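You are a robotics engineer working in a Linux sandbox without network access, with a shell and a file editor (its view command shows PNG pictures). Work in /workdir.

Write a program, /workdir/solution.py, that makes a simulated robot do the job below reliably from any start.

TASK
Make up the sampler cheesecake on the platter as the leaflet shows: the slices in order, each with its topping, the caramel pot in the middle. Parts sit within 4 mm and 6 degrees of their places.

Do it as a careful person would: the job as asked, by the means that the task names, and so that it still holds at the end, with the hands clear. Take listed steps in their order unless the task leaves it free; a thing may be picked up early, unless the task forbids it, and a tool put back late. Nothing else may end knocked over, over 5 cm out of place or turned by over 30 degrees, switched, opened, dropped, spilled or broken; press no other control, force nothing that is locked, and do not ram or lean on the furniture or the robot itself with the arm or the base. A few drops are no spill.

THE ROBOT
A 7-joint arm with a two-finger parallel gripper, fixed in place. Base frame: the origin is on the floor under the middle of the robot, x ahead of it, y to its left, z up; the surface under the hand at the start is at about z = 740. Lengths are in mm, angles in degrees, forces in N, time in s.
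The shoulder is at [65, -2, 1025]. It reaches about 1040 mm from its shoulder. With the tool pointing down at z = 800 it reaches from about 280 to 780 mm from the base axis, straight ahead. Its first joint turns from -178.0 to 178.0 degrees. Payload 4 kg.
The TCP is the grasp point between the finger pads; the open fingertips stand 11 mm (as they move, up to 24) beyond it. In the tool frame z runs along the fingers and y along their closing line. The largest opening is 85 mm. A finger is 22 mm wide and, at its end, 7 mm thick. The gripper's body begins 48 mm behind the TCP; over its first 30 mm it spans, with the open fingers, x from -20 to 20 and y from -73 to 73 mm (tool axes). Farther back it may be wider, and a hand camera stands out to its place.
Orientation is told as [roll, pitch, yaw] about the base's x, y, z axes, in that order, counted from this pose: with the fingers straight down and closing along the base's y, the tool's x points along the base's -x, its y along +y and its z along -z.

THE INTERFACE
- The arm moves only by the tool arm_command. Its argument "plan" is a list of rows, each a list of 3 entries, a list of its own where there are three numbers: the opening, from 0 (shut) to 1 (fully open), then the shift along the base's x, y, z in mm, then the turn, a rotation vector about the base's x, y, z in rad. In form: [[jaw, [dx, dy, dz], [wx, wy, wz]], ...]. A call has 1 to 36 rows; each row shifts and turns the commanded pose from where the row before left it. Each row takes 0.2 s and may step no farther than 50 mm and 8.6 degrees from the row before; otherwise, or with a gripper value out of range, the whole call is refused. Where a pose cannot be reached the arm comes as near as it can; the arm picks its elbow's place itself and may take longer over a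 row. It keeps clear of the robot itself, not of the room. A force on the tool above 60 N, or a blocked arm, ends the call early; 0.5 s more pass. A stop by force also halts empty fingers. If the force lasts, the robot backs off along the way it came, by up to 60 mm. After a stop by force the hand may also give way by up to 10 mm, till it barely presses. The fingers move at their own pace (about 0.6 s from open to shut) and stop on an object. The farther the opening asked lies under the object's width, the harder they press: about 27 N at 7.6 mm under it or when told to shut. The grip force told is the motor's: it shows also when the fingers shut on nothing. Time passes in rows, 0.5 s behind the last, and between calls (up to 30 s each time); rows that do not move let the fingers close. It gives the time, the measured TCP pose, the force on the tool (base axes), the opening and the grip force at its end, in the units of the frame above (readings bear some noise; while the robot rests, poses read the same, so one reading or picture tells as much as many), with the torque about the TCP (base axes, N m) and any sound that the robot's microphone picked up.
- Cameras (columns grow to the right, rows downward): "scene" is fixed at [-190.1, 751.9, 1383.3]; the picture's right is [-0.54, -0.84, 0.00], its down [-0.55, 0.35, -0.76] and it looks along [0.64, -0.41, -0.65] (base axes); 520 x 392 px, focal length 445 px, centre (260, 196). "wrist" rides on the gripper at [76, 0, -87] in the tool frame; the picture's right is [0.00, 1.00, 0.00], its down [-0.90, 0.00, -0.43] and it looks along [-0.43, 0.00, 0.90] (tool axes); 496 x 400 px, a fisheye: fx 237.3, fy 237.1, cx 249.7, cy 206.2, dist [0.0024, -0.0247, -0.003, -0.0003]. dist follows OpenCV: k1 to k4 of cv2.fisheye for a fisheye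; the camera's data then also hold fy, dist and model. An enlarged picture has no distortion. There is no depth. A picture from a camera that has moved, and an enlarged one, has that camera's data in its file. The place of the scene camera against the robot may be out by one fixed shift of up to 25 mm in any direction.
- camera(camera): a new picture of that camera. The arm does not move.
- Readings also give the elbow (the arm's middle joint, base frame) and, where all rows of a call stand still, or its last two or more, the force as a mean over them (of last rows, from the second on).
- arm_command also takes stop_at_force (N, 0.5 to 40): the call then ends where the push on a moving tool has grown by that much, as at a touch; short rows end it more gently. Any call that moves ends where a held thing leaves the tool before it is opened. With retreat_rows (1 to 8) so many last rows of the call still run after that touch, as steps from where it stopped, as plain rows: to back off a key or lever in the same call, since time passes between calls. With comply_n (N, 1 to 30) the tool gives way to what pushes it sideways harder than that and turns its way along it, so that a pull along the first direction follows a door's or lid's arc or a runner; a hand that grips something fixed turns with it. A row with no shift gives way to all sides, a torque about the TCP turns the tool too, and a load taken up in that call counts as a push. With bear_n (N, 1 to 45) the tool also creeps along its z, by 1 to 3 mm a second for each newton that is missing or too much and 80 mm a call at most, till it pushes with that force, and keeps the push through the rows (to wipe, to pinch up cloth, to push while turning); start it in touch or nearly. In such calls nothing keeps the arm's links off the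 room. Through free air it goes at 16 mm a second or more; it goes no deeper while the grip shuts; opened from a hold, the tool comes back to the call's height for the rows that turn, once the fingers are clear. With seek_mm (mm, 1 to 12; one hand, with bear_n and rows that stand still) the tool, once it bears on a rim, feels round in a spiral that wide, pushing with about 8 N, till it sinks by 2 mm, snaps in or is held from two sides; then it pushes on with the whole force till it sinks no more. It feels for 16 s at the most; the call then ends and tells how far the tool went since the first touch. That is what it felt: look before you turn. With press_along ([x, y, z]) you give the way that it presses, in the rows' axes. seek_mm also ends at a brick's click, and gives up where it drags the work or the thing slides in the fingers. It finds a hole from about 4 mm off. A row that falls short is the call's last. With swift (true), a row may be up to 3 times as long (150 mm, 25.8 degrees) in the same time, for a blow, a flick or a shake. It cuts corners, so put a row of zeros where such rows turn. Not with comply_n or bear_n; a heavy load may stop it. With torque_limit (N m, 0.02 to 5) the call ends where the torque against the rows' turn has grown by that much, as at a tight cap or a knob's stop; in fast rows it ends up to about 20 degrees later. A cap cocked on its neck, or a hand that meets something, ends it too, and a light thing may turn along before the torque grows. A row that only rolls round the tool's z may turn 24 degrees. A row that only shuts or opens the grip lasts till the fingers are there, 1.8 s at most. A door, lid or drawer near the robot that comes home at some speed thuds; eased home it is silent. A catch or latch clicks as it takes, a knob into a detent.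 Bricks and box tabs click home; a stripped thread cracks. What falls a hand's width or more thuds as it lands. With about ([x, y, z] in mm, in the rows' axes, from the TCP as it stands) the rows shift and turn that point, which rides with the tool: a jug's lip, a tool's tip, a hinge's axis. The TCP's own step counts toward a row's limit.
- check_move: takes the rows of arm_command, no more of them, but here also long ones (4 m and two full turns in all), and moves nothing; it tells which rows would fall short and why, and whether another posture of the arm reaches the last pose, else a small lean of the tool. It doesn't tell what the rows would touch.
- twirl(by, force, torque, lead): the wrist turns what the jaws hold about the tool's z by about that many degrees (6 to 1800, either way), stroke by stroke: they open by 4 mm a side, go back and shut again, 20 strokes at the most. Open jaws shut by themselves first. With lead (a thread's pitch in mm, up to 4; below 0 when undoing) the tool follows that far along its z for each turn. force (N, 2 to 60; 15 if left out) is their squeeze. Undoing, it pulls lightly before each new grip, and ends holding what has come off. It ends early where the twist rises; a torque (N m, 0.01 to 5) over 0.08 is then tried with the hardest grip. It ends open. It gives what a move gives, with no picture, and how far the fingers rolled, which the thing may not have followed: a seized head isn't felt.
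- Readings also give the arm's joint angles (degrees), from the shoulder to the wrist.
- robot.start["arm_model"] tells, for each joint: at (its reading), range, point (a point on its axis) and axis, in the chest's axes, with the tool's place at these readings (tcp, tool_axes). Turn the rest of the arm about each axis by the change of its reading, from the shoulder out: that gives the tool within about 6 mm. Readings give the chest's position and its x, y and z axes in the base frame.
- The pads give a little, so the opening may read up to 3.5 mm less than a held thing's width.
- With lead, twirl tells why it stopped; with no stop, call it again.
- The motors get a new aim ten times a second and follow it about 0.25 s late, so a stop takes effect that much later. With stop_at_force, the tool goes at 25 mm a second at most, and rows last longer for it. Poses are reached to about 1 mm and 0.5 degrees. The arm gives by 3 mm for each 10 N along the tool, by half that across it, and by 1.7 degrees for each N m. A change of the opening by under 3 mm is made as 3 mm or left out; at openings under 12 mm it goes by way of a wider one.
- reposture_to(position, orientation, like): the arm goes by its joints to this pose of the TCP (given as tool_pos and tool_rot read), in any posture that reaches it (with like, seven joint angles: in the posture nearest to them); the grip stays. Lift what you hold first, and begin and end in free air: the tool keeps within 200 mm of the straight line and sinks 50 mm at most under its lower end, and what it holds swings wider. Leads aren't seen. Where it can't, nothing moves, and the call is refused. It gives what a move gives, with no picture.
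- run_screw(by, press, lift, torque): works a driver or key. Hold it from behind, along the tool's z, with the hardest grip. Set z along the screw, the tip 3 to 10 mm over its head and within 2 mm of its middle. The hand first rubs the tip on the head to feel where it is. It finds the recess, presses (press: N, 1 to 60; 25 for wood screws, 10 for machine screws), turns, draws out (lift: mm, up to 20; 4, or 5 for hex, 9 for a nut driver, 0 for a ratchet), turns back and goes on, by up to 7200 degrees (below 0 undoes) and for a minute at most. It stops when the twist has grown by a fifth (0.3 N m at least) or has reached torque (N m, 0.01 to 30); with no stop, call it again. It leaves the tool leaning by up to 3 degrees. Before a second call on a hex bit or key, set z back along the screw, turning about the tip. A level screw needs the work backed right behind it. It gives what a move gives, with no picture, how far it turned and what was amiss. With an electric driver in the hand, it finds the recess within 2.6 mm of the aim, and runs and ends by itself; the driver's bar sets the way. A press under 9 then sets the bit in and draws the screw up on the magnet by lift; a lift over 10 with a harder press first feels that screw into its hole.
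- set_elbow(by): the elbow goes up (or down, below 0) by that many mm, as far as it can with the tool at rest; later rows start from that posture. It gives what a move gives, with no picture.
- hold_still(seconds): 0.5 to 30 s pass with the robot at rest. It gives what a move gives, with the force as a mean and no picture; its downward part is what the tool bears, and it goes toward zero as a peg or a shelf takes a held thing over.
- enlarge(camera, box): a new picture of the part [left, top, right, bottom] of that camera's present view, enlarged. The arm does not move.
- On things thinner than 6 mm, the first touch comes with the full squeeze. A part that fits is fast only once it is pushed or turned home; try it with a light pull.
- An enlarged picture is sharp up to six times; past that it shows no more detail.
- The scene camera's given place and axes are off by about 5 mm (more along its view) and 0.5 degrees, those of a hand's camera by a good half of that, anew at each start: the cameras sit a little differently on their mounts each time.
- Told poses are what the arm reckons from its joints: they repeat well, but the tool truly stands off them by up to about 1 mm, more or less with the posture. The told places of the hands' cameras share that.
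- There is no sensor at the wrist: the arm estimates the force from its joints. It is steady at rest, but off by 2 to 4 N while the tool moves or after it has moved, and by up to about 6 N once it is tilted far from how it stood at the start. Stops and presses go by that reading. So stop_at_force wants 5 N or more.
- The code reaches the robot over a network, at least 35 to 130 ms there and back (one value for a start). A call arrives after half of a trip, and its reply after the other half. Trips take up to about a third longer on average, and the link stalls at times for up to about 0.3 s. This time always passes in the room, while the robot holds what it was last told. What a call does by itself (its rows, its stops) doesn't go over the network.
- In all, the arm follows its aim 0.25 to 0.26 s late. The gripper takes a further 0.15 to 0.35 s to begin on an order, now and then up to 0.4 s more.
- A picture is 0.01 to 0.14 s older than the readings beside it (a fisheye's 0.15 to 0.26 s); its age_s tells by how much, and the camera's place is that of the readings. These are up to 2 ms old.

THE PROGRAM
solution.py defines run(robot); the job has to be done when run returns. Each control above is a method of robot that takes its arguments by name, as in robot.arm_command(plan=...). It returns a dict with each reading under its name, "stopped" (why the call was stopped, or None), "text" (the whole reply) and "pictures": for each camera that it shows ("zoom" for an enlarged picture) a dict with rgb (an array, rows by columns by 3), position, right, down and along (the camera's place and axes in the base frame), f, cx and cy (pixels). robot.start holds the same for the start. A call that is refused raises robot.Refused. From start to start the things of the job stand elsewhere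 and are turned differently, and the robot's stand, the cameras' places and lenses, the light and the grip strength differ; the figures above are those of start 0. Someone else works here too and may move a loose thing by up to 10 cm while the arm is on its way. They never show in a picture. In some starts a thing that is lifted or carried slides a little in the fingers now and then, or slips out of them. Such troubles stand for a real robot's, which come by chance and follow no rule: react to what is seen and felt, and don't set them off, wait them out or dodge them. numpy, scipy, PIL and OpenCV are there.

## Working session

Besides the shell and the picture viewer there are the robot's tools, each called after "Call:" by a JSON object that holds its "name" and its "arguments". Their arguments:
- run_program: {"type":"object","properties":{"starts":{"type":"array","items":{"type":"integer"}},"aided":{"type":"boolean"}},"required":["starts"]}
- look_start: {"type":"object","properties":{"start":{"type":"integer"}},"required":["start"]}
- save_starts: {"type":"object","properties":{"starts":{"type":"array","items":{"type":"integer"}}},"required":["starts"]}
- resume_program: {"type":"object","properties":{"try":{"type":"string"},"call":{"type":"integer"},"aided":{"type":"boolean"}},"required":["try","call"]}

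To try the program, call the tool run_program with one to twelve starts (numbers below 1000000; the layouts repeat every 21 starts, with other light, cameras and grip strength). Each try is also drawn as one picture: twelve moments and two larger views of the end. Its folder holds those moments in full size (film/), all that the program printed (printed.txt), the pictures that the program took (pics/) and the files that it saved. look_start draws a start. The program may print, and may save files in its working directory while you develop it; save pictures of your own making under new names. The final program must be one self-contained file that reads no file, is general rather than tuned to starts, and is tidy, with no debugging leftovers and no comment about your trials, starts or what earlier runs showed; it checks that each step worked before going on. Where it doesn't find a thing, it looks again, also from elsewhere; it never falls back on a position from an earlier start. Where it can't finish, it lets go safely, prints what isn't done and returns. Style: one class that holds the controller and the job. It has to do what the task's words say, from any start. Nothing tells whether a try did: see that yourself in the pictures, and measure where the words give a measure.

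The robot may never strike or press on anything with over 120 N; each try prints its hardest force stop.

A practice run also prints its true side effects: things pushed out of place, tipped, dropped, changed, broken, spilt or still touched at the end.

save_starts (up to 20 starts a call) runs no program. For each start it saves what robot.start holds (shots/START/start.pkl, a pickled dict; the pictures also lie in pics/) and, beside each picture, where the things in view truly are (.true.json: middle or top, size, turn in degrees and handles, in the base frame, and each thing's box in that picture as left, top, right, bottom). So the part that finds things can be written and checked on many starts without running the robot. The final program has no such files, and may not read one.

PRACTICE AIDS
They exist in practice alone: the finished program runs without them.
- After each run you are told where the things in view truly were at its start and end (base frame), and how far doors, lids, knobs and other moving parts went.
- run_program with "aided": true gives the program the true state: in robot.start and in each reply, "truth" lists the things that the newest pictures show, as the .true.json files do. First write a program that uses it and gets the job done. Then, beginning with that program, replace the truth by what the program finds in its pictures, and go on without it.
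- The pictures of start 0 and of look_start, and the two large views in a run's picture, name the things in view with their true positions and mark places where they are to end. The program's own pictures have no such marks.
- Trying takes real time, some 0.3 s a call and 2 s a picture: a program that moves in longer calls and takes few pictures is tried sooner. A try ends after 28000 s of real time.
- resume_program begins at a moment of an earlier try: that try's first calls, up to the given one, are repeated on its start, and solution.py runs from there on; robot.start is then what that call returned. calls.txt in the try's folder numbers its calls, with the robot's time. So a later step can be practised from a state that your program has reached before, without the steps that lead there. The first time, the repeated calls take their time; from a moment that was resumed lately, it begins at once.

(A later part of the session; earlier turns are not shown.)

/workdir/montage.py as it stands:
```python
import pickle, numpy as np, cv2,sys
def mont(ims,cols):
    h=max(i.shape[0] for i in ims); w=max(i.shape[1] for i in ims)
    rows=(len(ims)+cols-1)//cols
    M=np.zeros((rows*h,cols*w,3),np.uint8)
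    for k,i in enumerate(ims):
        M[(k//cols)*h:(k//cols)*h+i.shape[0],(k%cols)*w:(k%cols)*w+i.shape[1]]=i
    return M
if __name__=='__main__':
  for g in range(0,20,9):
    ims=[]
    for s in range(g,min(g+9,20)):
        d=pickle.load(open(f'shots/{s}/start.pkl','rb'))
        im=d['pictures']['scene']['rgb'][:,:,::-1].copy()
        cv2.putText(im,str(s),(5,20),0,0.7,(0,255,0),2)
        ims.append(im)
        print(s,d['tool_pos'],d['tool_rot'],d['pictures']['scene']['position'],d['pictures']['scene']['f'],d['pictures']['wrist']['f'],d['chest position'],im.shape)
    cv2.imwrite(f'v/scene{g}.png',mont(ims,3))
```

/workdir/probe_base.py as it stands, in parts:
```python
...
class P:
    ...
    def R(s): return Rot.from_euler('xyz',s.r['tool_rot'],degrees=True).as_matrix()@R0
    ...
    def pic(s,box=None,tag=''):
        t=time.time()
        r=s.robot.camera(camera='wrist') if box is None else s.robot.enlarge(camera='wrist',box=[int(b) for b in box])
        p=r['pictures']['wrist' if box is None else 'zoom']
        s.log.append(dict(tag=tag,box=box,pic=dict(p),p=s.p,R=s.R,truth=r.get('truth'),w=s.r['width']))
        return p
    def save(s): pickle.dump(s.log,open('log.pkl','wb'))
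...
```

Call:
{"name": "run_program", "arguments": {"starts": [0], "aided": true}}

```text
start 0: the program ran to its end; ended at 87 s after 78 calls; force stops 0; side effects: none; picture: runs/006_start0/film.png
truly, at the start (base frame, mm): ribbed platter middle [464.0, 384.0, 748.0], turned -41.0 degrees; strawberry cheesecake slice middle [302.0, 449.0, 771.0], turned -116.0 degrees; lemon cheesecake slice middle [112.0, 502.0, 771.0], turned -170.0 degrees; chocolate cheesecake slice middle [324.0, 719.0, 771.0], turned 163.0 degrees; blackberry cheesecake slice middle [169.0, 613.0, 761.0], turned 102.0 degrees; strawberry cheesecake slice middle [285.0, 611.0, 771.0], turned 135.0 degrees; lemon cheesecake slice middle [413.0, 607.0, 771.0], turned 135.0 degrees; chocolate cheesecake slice middle [157.0, 414.0, 767.0], turned 125.0 degrees; blackberry cheesecake slice middle [214.0, 536.0, 771.0], turned -77.0 degrees; meringue middle [735.0, 299.0, 763.0], turned -55.0 degrees; truffle middle [428.0, 238.0, 750.0], turned -153.0 degrees; strawberry middle [716.0, 125.0, 753.0], turned -39.0 degrees; truffle middle [598.0, 303.0, 761.0], turned -102.0 degrees; blackberry middle [649.0, 338.0, 761.0], turned 79.0 degrees; caramel pot middle [704.0, 242.0, 775.0], turned 55.0 degrees; slice board middle [286.0, 548.0, 745.0], turned -45.0 degrees
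truly, at the end (base frame, mm): ribbed platter middle [464.0, 384.0, 748.0], turned -41.0 degrees; strawberry cheesecake slice middle [302.0, 448.0, 771.0], turned -116.0 degrees; lemon cheesecake slice middle [112.0, 502.0, 771.0], turned -170.0 degrees; chocolate cheesecake slice middle [324.0, 719.0, 771.0], turned 163.0 degrees; blackberry cheesecake slice middle [169.0, 613.0, 761.0], turned 102.0 degrees; strawberry cheesecake slice middle [285.0, 611.0, 771.0], turned 135.0 degrees; lemon cheesecake slice middle [413.0, 607.0, 771.0], turned 135.0 degrees; chocolate cheesecake slice middle [157.0, 414.0, 767.0], turned 125.0 degrees; blackberry cheesecake slice middle [214.0, 536.0, 771.0], turned -77.0 degrees; strawberry middle [666.0, 72.0, 753.0], turned -161.0 degrees; meringue middle [735.0, 299.0, 763.0], turned -55.0 degrees; truffle middle [428.0, 238.0, 750.0], turned -153.0 degrees; blackberry middle [540.0, 156.0, 761.0], turned 118.0 degrees; strawberry middle [716.0, 125.0, 753.0], turned -39.0 degrees; meringue middle [611.0, 45.0, 753.0], turned -42.0 degrees; truffle middle [598.0, 303.0, 761.0], turned -102.0 degrees
831.] err [-0.4 -1.  -0.8] 0.41 q [60.3, 40.3, -1.8, 90.8, 1.4, 48.9, 91.1] F [1.0, -0.7, 0.1] w 68.2 0.0 None t 56.2 
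go [302. 449. 779.] err [-0.2 -0.7 -1. ] 0.32 q [60.1, 45.4, -2.2, 92.6, 2.1, 42.1, 90.5] F [0.5, -0.4, 0.3] w 68.2 0.1 None t 57.6 
go [302. 449. 779.] err [-0.2 -0.7 -0.8] 0.32 q [60.1, 45.3, -2.2, 92.7, 2.1, 42.1, 90.5] F [0.4, -0.5, 0.3] w 60.1 0.0 None t 58.8 
    60 60.1 0.0
go [302. 449. 779.] err [-0.2 -0.7 -0.8] 0.32 q [60.1, 45.3, -2.2, 92.7, 2.1, 42.1, 90.5] F [0.4, -0.5, 0.3] w 56.2 0.1 None t 60.9 
    56 56.2 0.0
go [302. 449. 779.] err [-0.2 -0.7 -0.8] 0.32 q [60.1, 45.3, -2.2, 92.7, 2.1, 42.1, 90.5] F [0.4, -0.5, 0.3] w 51.9 0.1 None t 63.1 
    52 51.9 0.1
go [302. 449. 779.] err [-0.3 -0.8 -0.7] 0.32 q [60.1, 45.3, -2.2, 92.7, 2.1, 42.1, 90.5] F [0.2, -0.8, 0.1] w 49.5 1.6 None t 65.4 
    49 49.5 1.2
go [302. 449. 779.] err [-0.2 -0.7 -0.5] 0.32 q [60.1, 45.3, -2.2, 92.7, 2.1, 42.1, 90.5] F [0.3, -0.7, 0.4] w 49.1 7.6 None t 67.6 
    46 49.1 7.9
go [302. 449. 779.] err [-0.3 -0.8 -0.5] 0.32 q [60.1, 45.3, -2.2, 92.7, 2.1, 42.1, 90.5] F [0.4, -0.4, 0.2] w 48.4 14.0 None t 70.4 
    43 48.4 13.8
go [302. 449. 779.] err [-0.3 -0.8 -0.4] 0.32 q [60.1, 45.3, -2.2, 92.7, 2.1, 42.1, 90.5] F [0.3, -0.6, 0.3] w 48.0 24.9 None t 72.4 
    40 48.0 24.3
go [302. 449. 779.] err [-0.3 -0.8 -0.4] 0.32 q [60.1, 45.3, -2.2, 92.6, 2.1, 42.1, 90.5] F [0.1, -0.8, 0.3] w 48.0 24.9 None t 74.3 
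    48.0 24.3
time: 76.8
tool_pos: [301.7, 448.2, 778.6]
tool_rot: [0.0, 0.1, -26.3]
contact_force: [0.3, -0.6, 0.4]
mean force: [0.2, -0.68, 0.34]
ft_torque: [0.09, 0.1, 0.09]
width: 48.0
grip_force: 24.3
joint angles: [60.1, 45.3, -2.2, 92.6, 2.1, 42.1, 90.5]
elbow: [213.9, 256.0, 1321.0]
chest position: [0.2, -0.2, 1024.8]
chest axes: [[1.0, 0.0, 0.0], [0.0, 1.0, 0.0], [0.0, 0.0, 1.0]]
go [302. 449. 819.] err [-0.2 -1.5 -1.6] 0.32 q [60.5, 41.4, -1.4, 91.4, 1.1, 47.2, 91.4] F [1.0, -0.6, -1.4] w 48.0 24.7 None t 77.6 
go [302. 449. 779.] err [-0.1 -1.  -0.5] 0.32 q [60.3, 45.2, -1.7, 92.7, 1.6, 42.1, 91.0] F [-0.5, 0.1, -0.6] w 48.0 24.9 None t 80.7 
go [302. 449. 779.] err [-0.2 -1.3 -1.5] 0.32 q [60.3, 45.3, -1.7, 92.7, 1.6, 42.0, 90.9] F [0.3, -0.2, 0.1] w 67.9 0.0 None t 81.8 
go [302. 449. 859.] err [ 0.1 -1.3 -0.3] 0.33 q [60.4, 37.8, -1.5, 89.3, 1.0, 52.9, 91.5] F [1.2, 1.1, -0.3] w 67.9 0.1 None t 82.8 
go [320.3 486.5 855.2] err [ 0.6 -1.  -1. ] 0.25 q [69.8, 59.2, 21.2, 50.4, -15.1, 92.9, 10.5] F [0.8, -0.4, -0.4] w 67.9 0.0 None t 85.8
```

```bash
cd /workdir; head -17 runs/006_start0/printed.txt | cut -c1-170; cat > showlog.py <<'E'
from montage import *
L=pickle.load(open(sys.argv[1]+'/log.pkl','rb'))
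sel=eval(sys.argv[2]) if len(sys.argv)>2 else range(len(L))
ims=[]
for i in sel:
    im=L[i]['pic']['rgb'][:,:,::-1].copy(); cv2.putText(im,f"{i} {L[i]['tag']}",(5,20),0,.6,(0,255,0),2); ims.append(im)
print([(i,l['tag']) for i,l in enumerate(L)])
cv2.imwrite('v/a.png',mont(ims,int(sys.argv[3]) if len(sys.argv)>3 else 3))
E
python3 showlog.py runs/006_start0 "[2,3,8,14,15,16,19,20,22]"
```

```text
go [429.8 396.4 895.5] err [ 0.5  0.5 -0.3] 0.22 q [50.0, 39.0, 5.8, 78.9, -4.3, 62.4, 116.6] F [-0.2, 0.6, -0.2] w 85.0 0.0 None t 1.8 
go [421.7 457.3 874.2] err [-0.9  0.7 -0.2] 0.22 q [70.8, 54.2, 24.0, 58.5, -1.0, 78.5, 65.5] F [2.0, -0.6, -0.7] w 85.0 0.1 None t 5.1 
go [470.5 401.9 859.4] err [-0.5 -0.  -0.7] 0.25 q [58.3, 47.0, 27.3, 74.4, -22.2, 63.8, 41.4] F [0.3, -1.2, -1.0] w 85.0 0.2 None t 8.9 
go [449.9 375.9 899. ] err [ 0.2  0.  -0.4] 0.38 q [74.9, 32.7, 41.2, 103.3, -30.8, 34.2, 10.7] F [2.0, 0.2, -0.8] w 85.0 0.0 None t 12.4 
go [490.  374.5 877.4] err [-0.4  0.8 -0.7] 0.22 q [65.5, 50.6, 50.1, 74.8, -38.8, 71.9, -34.3] F [1.3, 0.4, -0.4] w 85.0 0.0 None t 16.0 
go [530.1 360.  860.2] err [-1.   0.6 -0.4] 0.32 q [44.0, 61.1, 40.0, 51.5, -45.6, 93.9, -32.0] F [-1.4, 1.9, 0.2] w 85.0 0.2 None t 18.8 
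go [471.2 364.3 938.1] err [-1.3 -0.4 -0.5] 0.14 q [75.9, 52.6, 66.6, 70.2, -36.9, 84.0, -86.7] F [-0.9, 1.4, -1.6] w 85.0 0.0 None t 22.8 
go [454.5 358.  877.4] err [-0.4  0.1 -1.5] 0.22 q [76.8, 55.0, 69.8, 84.3, -51.9, 76.9, -113.4] F [0.8, -0.2, 0.5] w 85.0 0.1 None t 26.2 
go [436.2 394.1 877. ] err [-0.8 -0.3 -0.1] 0.15 q [93.9, 51.1, 61.8, 92.0, -26.9, 49.7, -52.4] F [3.2, -0.5, -2.4] w 85.0 0.0 None t 30.8 
go [275.  462.2 860. ] err [-0.4 -0.9 -0.7] 0.59 q [110.2, 53.0, 56.9, 88.1, -19.4, 58.9, -82.7] F [2.4, -1.3, -2.6] w 85.0 0.1 None t 34.4 
go [346.  427.6 851.2] err [-0.2 -0.2 -0.3] 0.22 q [59.7, 47.5, 30.8, 83.2, -45.8, 74.7, -40.1] F [-1.1, 0.6, 1.4] w 85.0 0.2 None t 38.2 
go [320.3 486.5 855.2] err [ 0.4 -0.1 -1.5] 0.32 q [68.9, 59.3, 19.1, 49.9, -13.8, 92.9, 9.7] F [0.3, -0.1, -1.7] w 85.0 0.0 None t 42.8 
go [282.9 501.3 846.6] err [ 0.2  0.3 -0.9] 0.17 q [80.9, 62.7, 16.7, 47.6, 3.9, 94.3, 39.7] F [1.8, -0.1, -1.6] w 85.0 0.1 None t 46.2 
go [329.  435.8 860. ] err [-0.4 -0.1 -0.4] 0.28 q [35.5, 44.8, -15.3, 83.3, -15.0, 61.2, 114.7] F [-0.9, 0.3, 0.0] w 85.0 0.0 None t 50.2 
go [292.6 453.6 864.4] err [-0.4 -0.7 -0.7] 0.33 q [61.7, 37.4, -1.5, 88.9, 1.0, 53.6, 90.2] F [0.6, 0.4, -0.7] w 85.0 0.0 None t 53.3 
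go [302. 449. 831.] err [-0.4 -1.  -0.8] 0.41 q [60.3, 40.3, -1.8, 90.8, 1.4, 48.9, 91.1] F [1.0, -0.7, 0.1] w 68.2 0.0 None t 56.2 
go [302. 449. 779.] err [-0.2 -0.7 -1. ] 0.32 q [60.1, 45.4, -2.2, 92.6, 2.1, 42.1, 90.5] F [0.5, -0.4, 0.3] w 68.2 0.1 None t 57.6 
[(0, 'platter'), (1, 'platter'), (2, 'rim'), (3, 'rim'), (4, 'platter'), (5, 'platter'), (6, 'platter'), (7, 'platter'), (8, 'rim'), (9, 'rim'), (10, 'platter'), (11, 'platter'), (12, 'platter'), (13, 'slice'), (14, 'slice'), (15, 'slice'), (16, 'slice'), (17, 'slice'), (18, 'slice'), (19, 'pre'), (20, 'held'), (21, ''), (22, 'after')]
```

View /workdir/v/a.png

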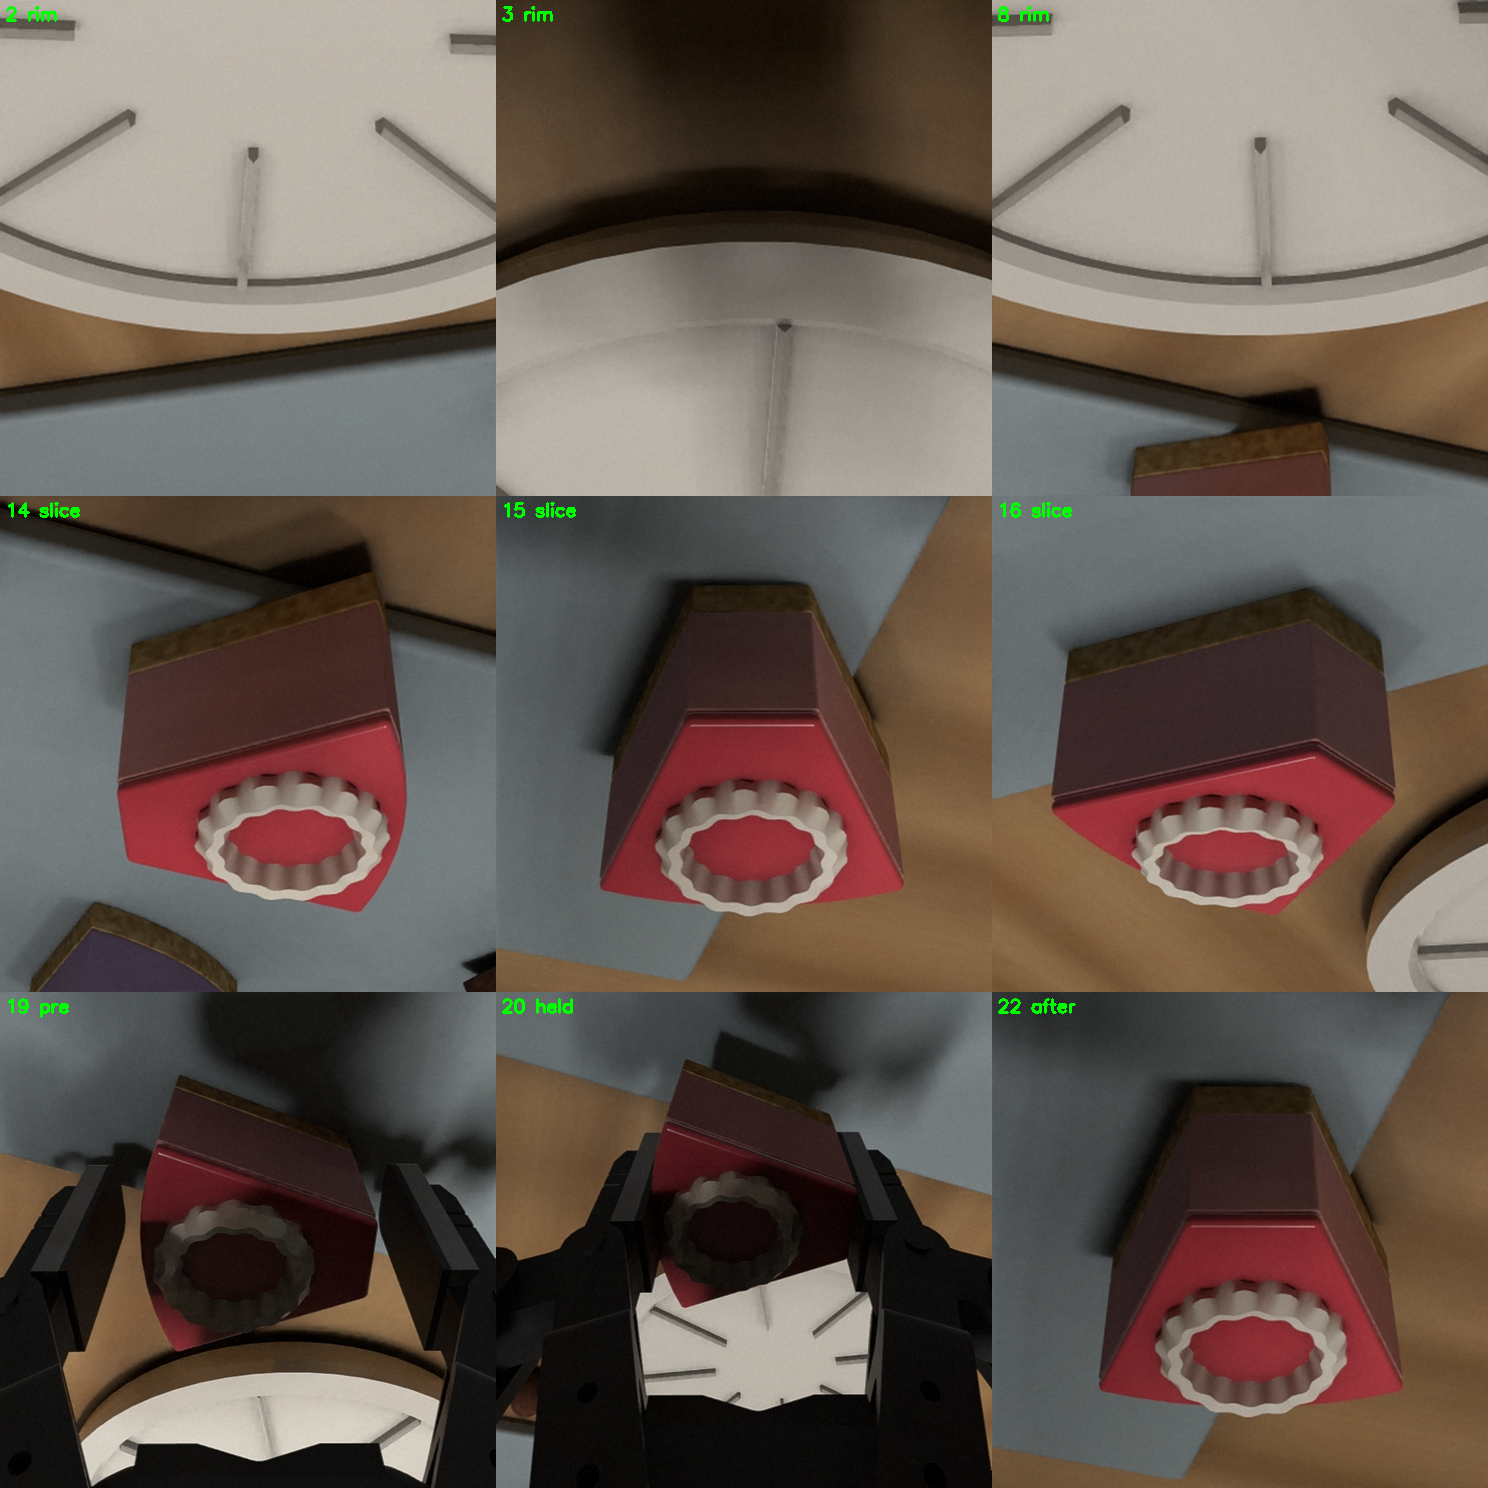

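```bash
cd /workdir; cat > geo1.py <<'E'
import numpy as np, cv2, pickle
from scipy.spatial.transform import Rotation as Rot
from scipy.optimize import least_squares
from scipy.ndimage import map_coordinates
from montage import mont
def proj(pic,X,cal):
    A=np.array([pic['right'],pic['down'],pic['along']])
    v=((X-pic['position'])@A.T-cal[:3])@Rot.from_rotvec(cal[3:6]/300).as_matrix()
    return v[...,:2]/v[...,2:]*pic['f']+[pic['cx']-.5,pic['cy']-.5]
def logim(pic,s=.8): return np.log(cv2.GaussianBlur(pic['rgb'].astype(np.float32),(0,0),s)+8)
def find(L,u,n,rng,ridge=False):
    t=np.arange(-rng-1,rng+1.01,.5); tg=n[:,::-1]*[1,-1]
    P=u[:,None,None]+t[None,:,None,None]*n[:,None,None]+np.array([-2,0,2])[None,None,:,None]*tg[:,None,None]
    S=cv2.remap(L,P[...,0].reshape(len(u),-1).astype('f'),P[...,1].reshape(len(u),-1).astype('f'),cv2.INTER_LINEAR,borderMode=cv2.BORDER_REPLICATE).reshape(len(u),len(t),3,3).mean(2)
    if ridge:
        g=S.mean(2); g=np.maximum(0,(g[:,:1]+g[:,-1:])/2-g)**2
        return (g*t).sum(1)/(g.sum(1)+1e-9),np.sqrt(g.max(1))
    g=np.linalg.norm(S[:,2:]-S[:,:-2],axis=2); t=t[1:-1]
    k=np.clip((g*np.exp(-.5*(t/rng)**2)).argmax(1),1,len(t)-2); i=np.arange(len(u))
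    a,b,c=g[i,k-1],g[i,k],g[i,k+1]
    return t[k]+.5*np.clip(.5*(a-c)/np.minimum(a-2*b+c,-1e-9),-1,1),b
def fit(pics,model,x,sig,ranges,draw=None):
    """model(x,k)->X,T,vis,ridge,cal"""
    Ls=[logim(p) for p in pics]; x0=x.copy()
    for rng in ranges:
        obs=[]
        for k,p in enumerate(pics):
            X,T,vis,rid,cal=model(x,k); u=proj(p,X,cal); t=proj(p,X+.1*T,cal)-u; n=t[:,::-1]*[1,-1]; n/=np.linalg.norm(n,axis=1)[:,None]
            sc=p['f']/np.linalg.norm(X.mean(0)-p['position'])
            d,g=find(Ls[k],u,n,max(2,round(rng*sc))); d2,g2=find(Ls[k],u,n,round(max(rng,3.5)*sc),True)
            d=np.where(rid,d2,d); g=np.where(rid,g2,g)
            ok=vis&(u>3).all(1)&(u<492).all(1)&(g>.025)
            obs.append((ok,(u+d[:,None]*n)[ok],n[ok],sc))
        def res(x):
            out=[]
            for k,p in enumerate(pics):
                X,_,_,_,cal=model(x,k); ok,e,n,sc=obs[k]
                out.append(((proj(p,X[ok],cal)-e)*n).sum(1)/sc)
            return np.concatenate(out+[(x-x0)/sig*.3])
        r=least_squares(res,x,loss='cauchy',f_scale=max(.25,rng/5),max_nfev=15); x=r.x
    print('median |r| mm',np.median(abs(r.fun)))
    if draw:
        ims=[]
        for k,p in enumerate(pics):
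            im=np.clip(255*(p['rgb'][:,:,::-1]/255.)**.7,0,255).astype(np.uint8).copy(); X,T,vis,rid,cal=model(x,k)
            for u in proj(p,X[vis],cal): cv2.circle(im,(int(u[0]*16),int(u[1]*16)),10,(0,255,0),-1,cv2.LINE_AA,4)
            ims.append(im)
        cv2.imwrite('v/a.png',mont([ims[i] for i in draw],3))
    return x
def circ(r,z,n=72):
    a=np.linspace(0,2*np.pi,n,endpoint=False)
    return np.c_[r*np.cos(a),r*np.sin(a),z+0*a],np.c_[-np.sin(a),np.cos(a),0*a]
def Rz(d): return Rot.from_euler('z',d,degrees=True).as_matrix()
if __name__=='__main__':
    np.set_printoptions(precision=2,suppress=True,linewidth=150)
    L=pickle.load(open('runs/006_start0/log.pkl','rb'))
    pics=[l['pic'] for l in L if l['tag']=='platter']
    def model(x,k):
        X,T=circ(96,17); Xs=[X];Ts=[T]
        for j in range(8):
            d=Rz(22.5+45*j)@[1,0,0]; r=np.linspace(42,76,8); Xs.append(r[:,None]*d+[0,0,x[10]]); Ts.append(np.tile(d,(8,1)))
        X=np.vstack(Xs)@Rz(x[3]).T+x[:3]; T=np.vstack(Ts)@Rz(x[3]).T
        return X,T,np.ones(len(X),bool),np.arange(len(X))>=72,x[4:10]
    x=np.array([464,384,740,-41,0,0,0,0,0,0,10.])
    x=fit(pics,model,x,np.full(11,10.),[7,5,3,2,1.5],range(9)); print(x); np.save('cal0.npy',x)
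    for k in range(9):
        y=fit([pics[k]],lambda y,_:model(np.r_[y,x[4:]],0),x[:4].copy(),np.full(4,10.),[2,1.5]); print(y-x[:4])
E
python3 geo1.py
```

```text
median |r| mm 0.11790859588257947
[463.54 384.11 741.7  -40.66  -1.26  -1.03   2.55   1.03  -0.68   1.42  12.27]
median |r| mm 0.07416546740991425
[ 0.03  0.03  0.31 -0.06]
median |r| mm 0.06250797046211225
[-0.1   0.22  0.34 -0.05]
median |r| mm 0.0730425595210765
[-0.11  0.06  0.    0.03]
median |r| mm 0.0609379218427522
[-0.15  0.03 -0.14 -0.  ]
median |r| mm 0.11456298918643994
[-0.01 -0.16 -0.44  0.02]
median |r| mm 0.08392654455254474
[-0.01  0.03 -0.06  0.06]
median |r| mm 0.08035873952196869
[ 0.   -0.09 -0.16 -0.08]
median |r| mm 0.10732629264886596
[-0.1   0.12  0.03 -0.05]
median |r| mm 0.046902102987287586
[0.04 0.01 0.12 0.  ]
```

View /workdir/v/a.png

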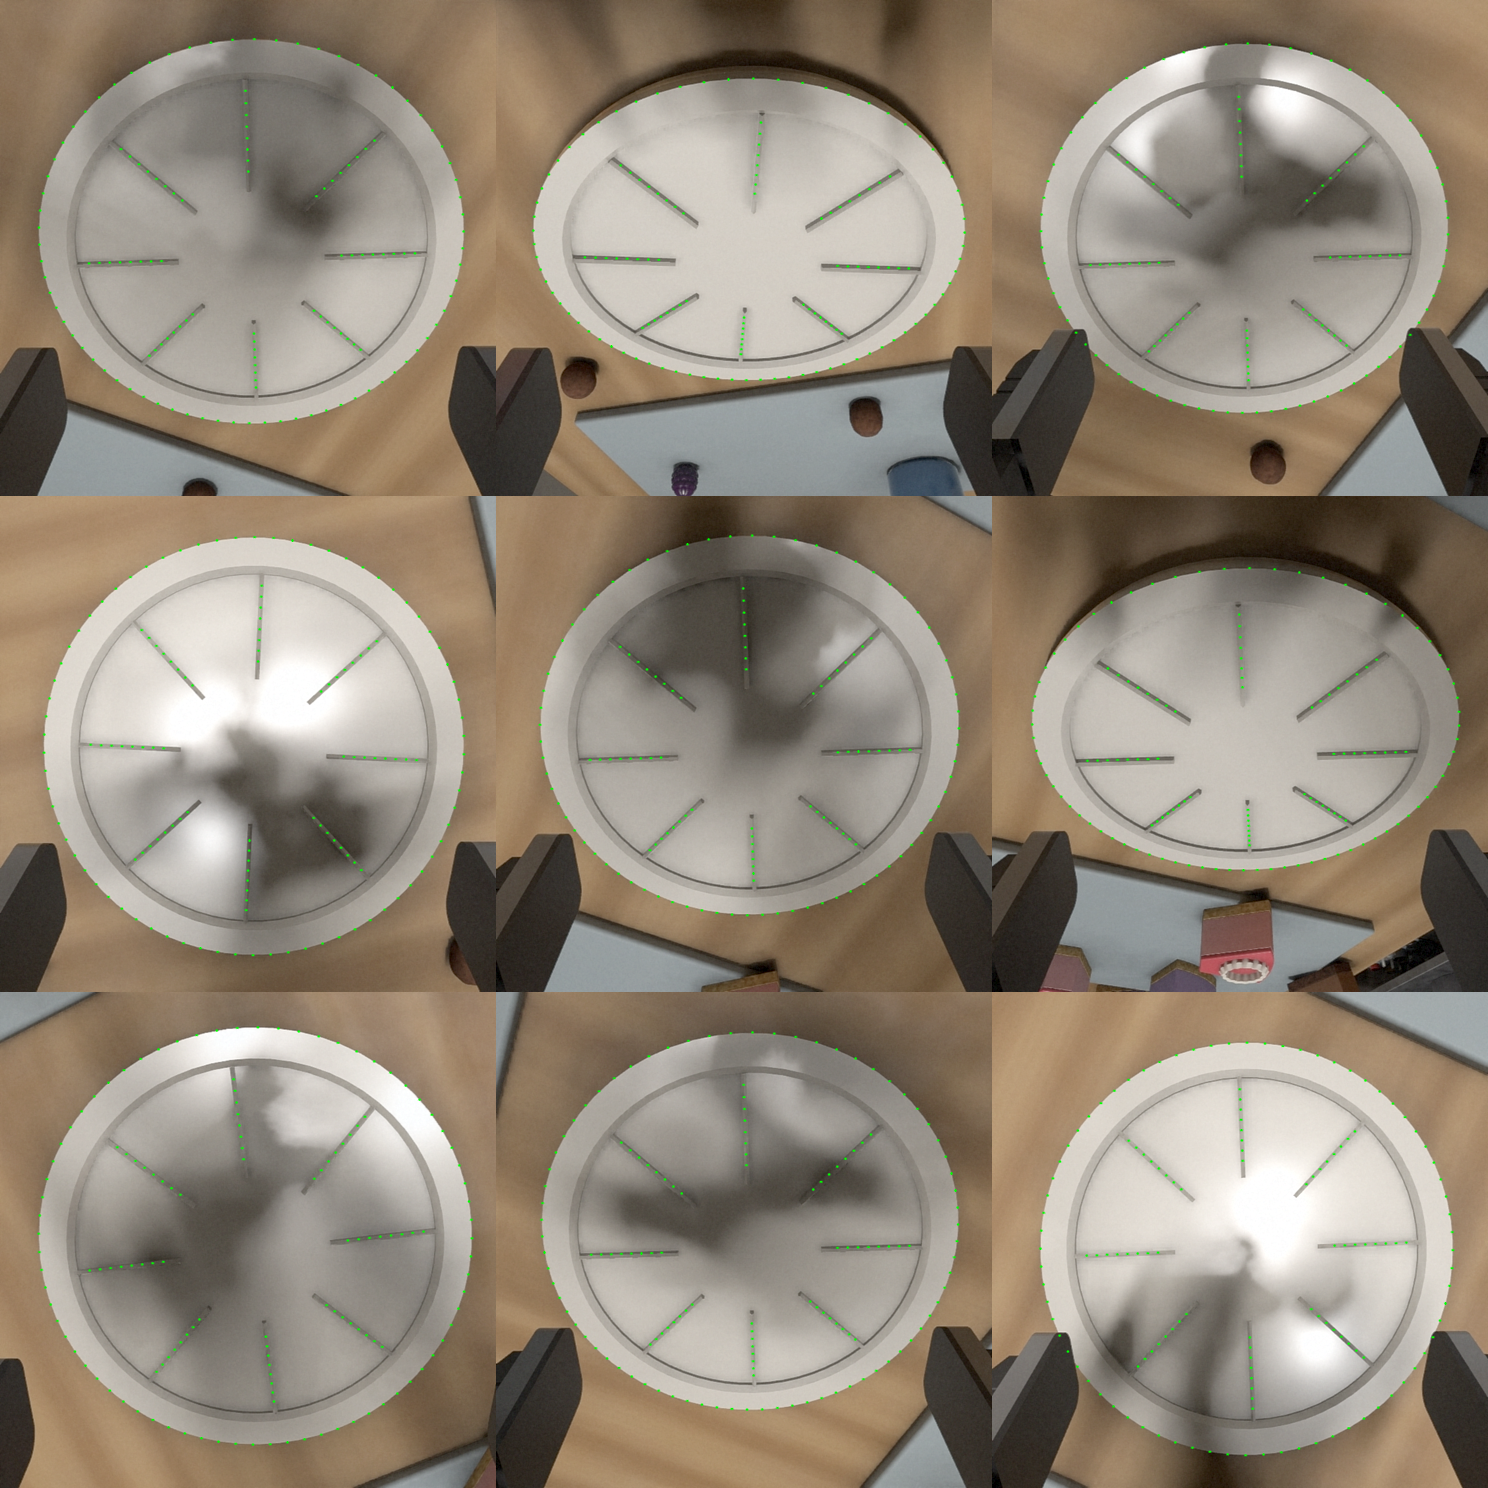

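```bash
cd /workdir; cat > geo2.py <<'E'
from geo1 import *
np.set_printoptions(precision=2,suppress=True,linewidth=150)
L=pickle.load(open('runs/006_start0/log.pkl','rb'))
pics=[l['pic'] for l in L if l['tag'] in('platter',)]
def model(x,k):
    X,T=circ(x[11],17); Xs=[X];Ts=[T]
    for j in range(8):
        d=Rz(22.5+45*j)@[1,0,0]; r=np.linspace(42,76,8); Xs.append(r[:,None]*d+[0,0,x[10]]); Ts.append(np.tile(d,(8,1)))
    X=np.vstack(Xs)@Rz(x[3]).T+x[:3]; T=np.vstack(Ts)@Rz(x[3]).T
    return X,T,np.ones(len(X),bool),np.arange(len(X))>=72,x[4:10]
x=np.r_[np.load('cal0.npy'),96]
x=fit(pics,model,x,np.full(12,10.),[2,1.5,1.5]); print(x); cal=x[4:10]; pl=x[:4]; np.save('cal0b.npy',x)
# radial profile from manual points in rim pictures
def ray(pic,u):
    A=np.array([pic['right'],pic['down'],pic['along']]); R=Rot.from_rotvec(cal[3:6]/300).as_matrix()
    d=A.T@(R@np.array([(u[0]-pic['cx']+.5)/pic['f'],(u[1]-pic['cy']+.5)/pic['f'],1])); return pic['position']+A.T@cal[:3],d
pics=[l['pic'] for l in L if l['tag'] in('platter','rim')]
def model2(y,k):
    Xs=[];Ts=[];V=[]
    for r,z in ((y[0],17),(y[1],y[2]),(y[1],y[3])):
        X,T=circ(r,z,200); X+=pl[:3]; v=pics[k]['position']-X; v/=np.linalg.norm(v,axis=1)[:,None]
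        V.append(((v*(X-pl[:3]))[:,:2].sum(1)/r<-.55)); Xs.append(X);Ts.append(T)
    X=np.vstack(Xs); return X,np.vstack(Ts),np.hstack(V),np.zeros(len(X),bool),cal
y=fit(pics,model2,np.array([85,81.5,12,9.5]),np.full(4,10.),[1.5,1,.7,.5,.5],[1,2,7,8,6,11]); print(y)
E
python3 geo2.py
```

```text
median |r| mm 0.12031687924349908
[463.55 384.11 741.7  -40.66  -1.26  -1.04   2.46   1.03  -0.69   1.43  12.27  96.04]
median |r| mm 0.13159107577995444
[83.74 81.45 11.66 11.66]
```

View /workdir/v/a.png

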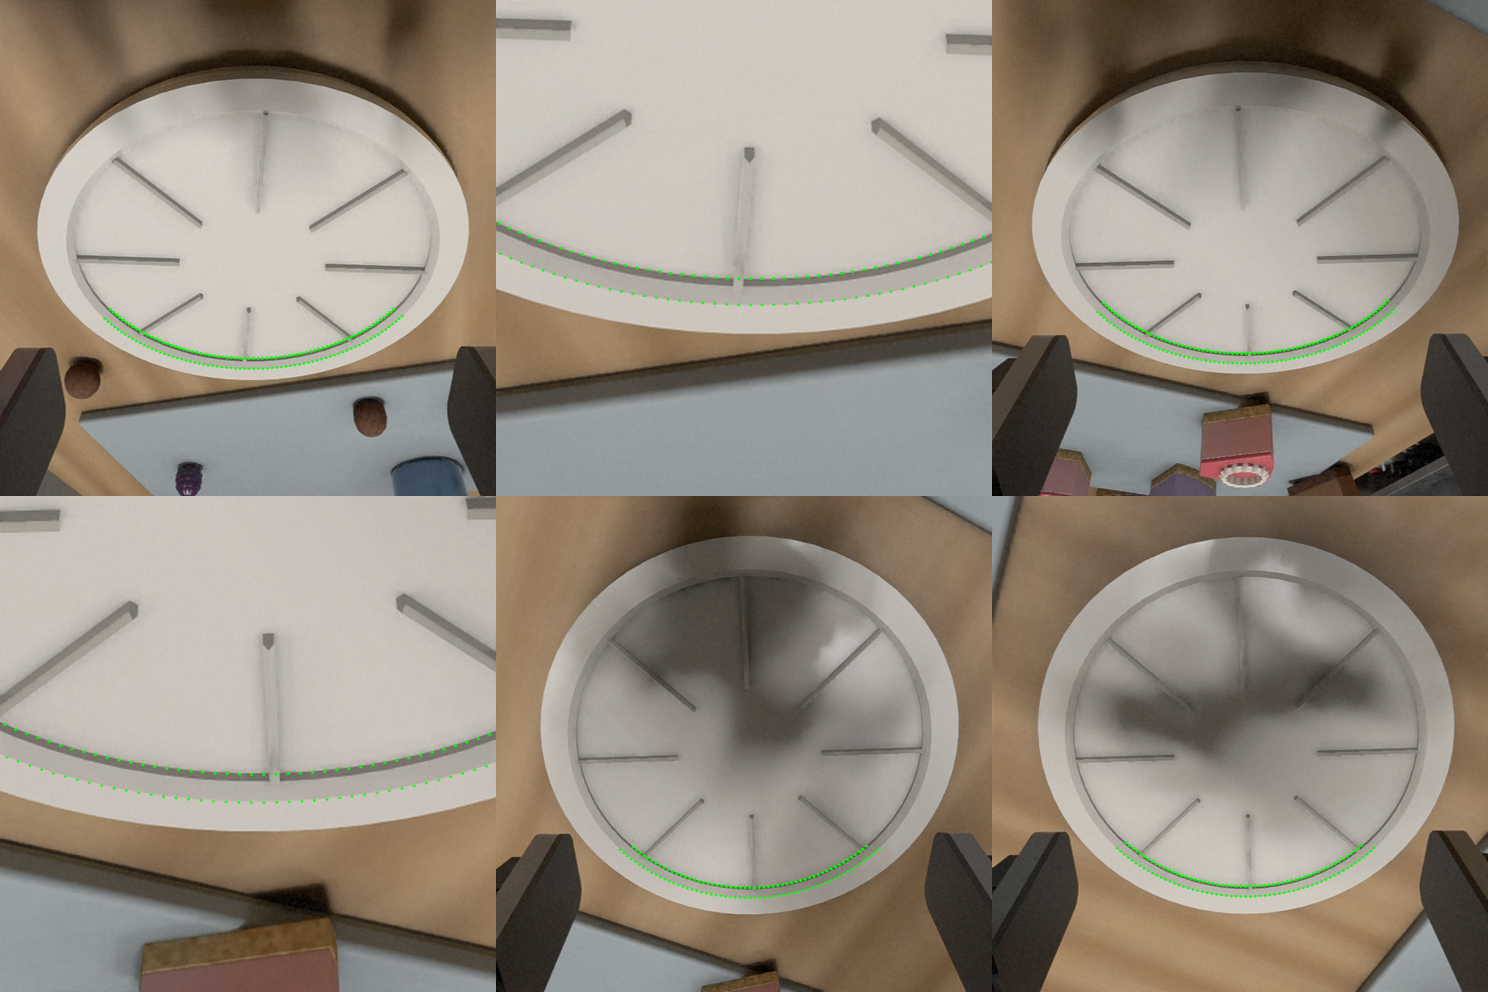

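```bash
cd /workdir; cat > geo3.py <<'E'
from geo1 import *
np.set_printoptions(precision=2,suppress=True,linewidth=150)
L=pickle.load(open('runs/006_start0/log.pkl','rb'))
cal=np.load('cal0b.npy')[4:10]
pics=[l['pic'] for l in L if l['tag'] in('slice','pre')]
n=len(pics)
# slice frame: x radial from the cake centre. params: pose(4), inner, gap, Rout, ztop, zcrust, ringx, rin, rout, amp_in, amp_out, phase, ringz
def model(x,k):
    inner,gap,Ro,zt,zc,rx,ri,ro,ai,ao,ph,zr=x[4:16]
    off=x[16+3*k:19+3*k]
    s,c=np.sin(np.pi/8),np.cos(np.pi/8)
    yi=(inner*s-gap)/c; am=np.pi/8-np.arcsin(gap/Ro)
    Xs=[];Ts=[];N=[]
    R=Rz(x[3]); cam=(pics[k]['position']-x[:3])@R+[55,0,0]
    def line(a,b,m,nrm):
        a,b=np.array(a,float),np.array(b,float); t=np.linspace(.1,.9,m)[:,None]; X=a+t*(b-a); Xs.append(X); Ts.append(np.tile((b-a)/np.linalg.norm(b-a),(m,1))); N.append(nrm(X))
    fac=lambda nr:(lambda X:((cam-X)@np.array(nr))/np.linalg.norm(cam-X,axis=1))
    for z,f in ((zt,lambda v:abs(v)>.05),(zc,lambda v:v>.25)):
        line([inner,-yi,z],[inner,yi,z],8,lambda X:f(fac([-1,0,0])(X)))
        for sg in (1,-1):
            line([inner,sg*yi,z],[Ro*np.cos(am),sg*Ro*np.sin(am),z],14,lambda X:f(fac([-s,sg*c,0])(X)))
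        a=np.linspace(-am,am,18)*.9; X=np.c_[Ro*np.cos(a),Ro*np.sin(a),z+0*a]; Xs.append(X); Ts.append(np.c_[-np.sin(a),np.cos(a),0*a])
        N.append(f(((cam-X)*np.c_[np.cos(a),np.sin(a),0*a]).sum(1)/np.linalg.norm(cam-X,axis=1)))
    for sg in (1,-1):
        line([inner,sg*yi,zc],[inner,sg*yi,zt],8,lambda X:fac([-1,0,0])(X)*fac([-s,sg*c,0])(X)<0)
        line([Ro*np.cos(am),sg*Ro*np.sin(am),zc],[Ro*np.cos(am),sg*Ro*np.sin(am),zt],8,lambda X:fac([c,sg*s,0])(X)*fac([-s,sg*c,0])(X)<0)
    a=np.linspace(0,2*np.pi,96,endpoint=False)
    for r0,amp in ((ri,ai),(ro,ao)):
        f=lambda a:np.c_[rx+(r0+amp*np.cos(16*a+ph))*np.cos(a),(r0+amp*np.cos(16*a+ph))*np.sin(a),zr+0*a]
        X=f(a); T=f(a+1e-3)-X; Xs.append(X);Ts.append(T/np.linalg.norm(T,axis=1)[:,None]); N.append(np.ones(96,bool))
    X=(np.vstack(Xs)-[55,0,0])@R.T+x[:3]+off
    return X,np.vstack(Ts)@R.T,np.hstack(N),np.zeros(len(X),bool),cal
x=np.r_[302,449,751.7,-116,30,1.7,80,34,7,62,12.5,15,0,0,0,41,np.zeros(3*n)]
sig=np.r_[np.full(16,10.),np.full(3*n,.1)]; sig[15]=.001; sig[6]=.001
x=fit(pics,model,x,sig,[3,2,1.5,1]); print(x[:16]); x[12:14]=-.3,.4
x=fit(pics,model,x,sig,[1,.7,.6],range(1,7)); print(x[:16],x[16:].reshape(-1,3))
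E
python3 geo3.py
```

```text
median |r| mm 0.29658572756569634
[ 301.56  449.56  752.47 -116.43   30.05    0.81   80.     33.29    7.66   60.6    13.76   13.77    0.07    0.09   -2.23   41.  ]
median |r| mm 0.23391616196395904
[ 301.55  449.61  752.48 -116.46   30.15    0.78   80.     33.3     7.7    60.6    13.8    13.8     0.08    0.08   -2.16   41.  ] [[ -0.8    0.36 -18.84]
 [ -0.03  -0.31  -0.02]
 [ -0.77   0.11  -0.08]
 [  0.05   0.43   0.03]
 [  0.37  -0.09 -18.81]
 [  0.67  -0.37   0.08]
 [  0.02  -0.     0.68]]
```

View /workdir/v/a.png

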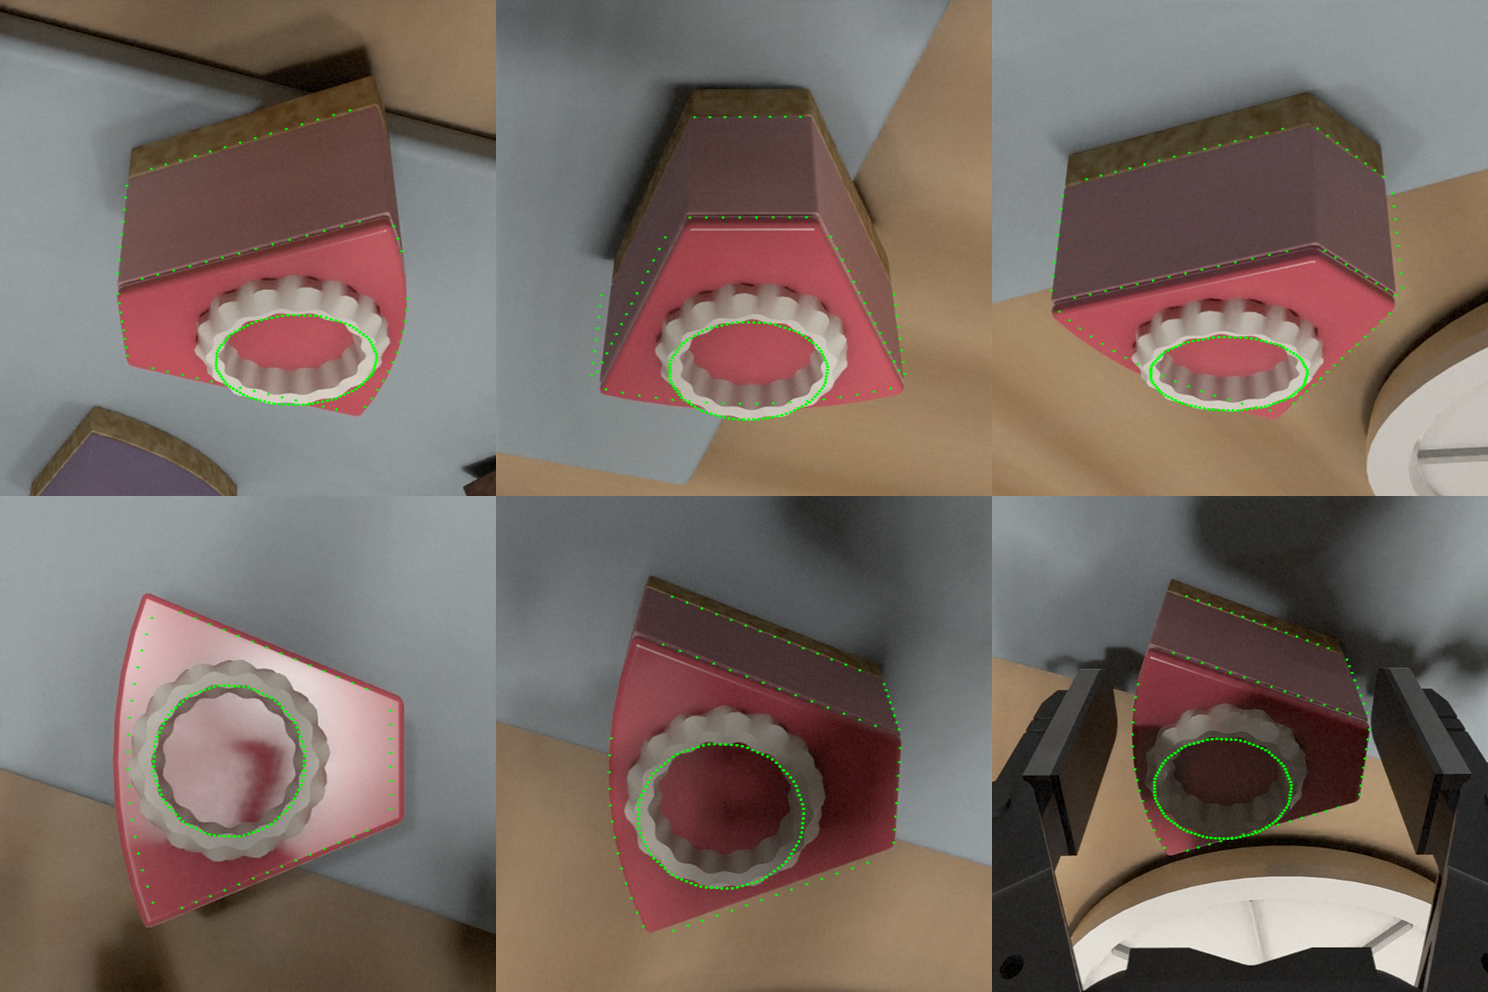

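```bash
cd /workdir; cat > geo4.py <<'E'
from geo1 import *
L=pickle.load(open('runs/006_start0/log.pkl','rb'))
cal=np.load('cal0b.npy')[4:10]
pics=[l['pic'] for l in L if l['tag'] in('slice','pre')]
c=np.array([301.55,449.2,751.7]); R=Rz(-116.3)
def rect(pic,o,a,b,ra,rb,s=10):
    A,B=np.meshgrid(np.arange(ra[0],ra[1],1/s),np.arange(rb[1],rb[0],-1/s))
    X=(np.array(o)+A[...,None]*np.array(a)+B[...,None]*np.array(b)-[55,0,0])@R.T+c
    u=proj(pic,X,cal).astype('f'); im=cv2.remap(np.clip(255*(pic['rgb'][:,:,::-1]/255.)**.7,0,255).astype(np.uint8),u[...,0],u[...,1],cv2.INTER_CUBIC)
    ov=im.copy()
    for v in range(-100,100,5):
        if ra[0]<v<ra[1]: cv2.line(ov,(int((v-ra[0])*s),0),(int((v-ra[0])*s),999),(0,255,0),1); cv2.putText(im,str(v),(int((v-ra[0])*s),12),0,.4,(255,255,255))
        if rb[0]<v<rb[1]: cv2.line(ov,(0,int((rb[1]-v)*s)),(999,int((rb[1]-v)*s)),(0,255,0),1); cv2.putText(im,str(v),(0,int((rb[1]-v)*s)),0,.4,(255,255,255))
    return cv2.addWeighted(im,.7,ov,.3,0)
ims=[rect(pics[4],[0,0,34],[1,0,0],[0,1,0],(23,87),(-32,32)),rect(pics[4],[0,0,41],[1,0,0],[0,1,0],(23,87),(-32,32)),
 rect(pics[2],[30,0,0],[0,1,0],[0,0,1],(-32,32),(-12,52)),rect(pics[1],[0,0,41],[1,0,0],[0,1,0],(23,87),(-32,32))]
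cv2.imwrite('v/a.png',mont(ims,2))
E
python3 geo4.py
```

```text
(no output)
```

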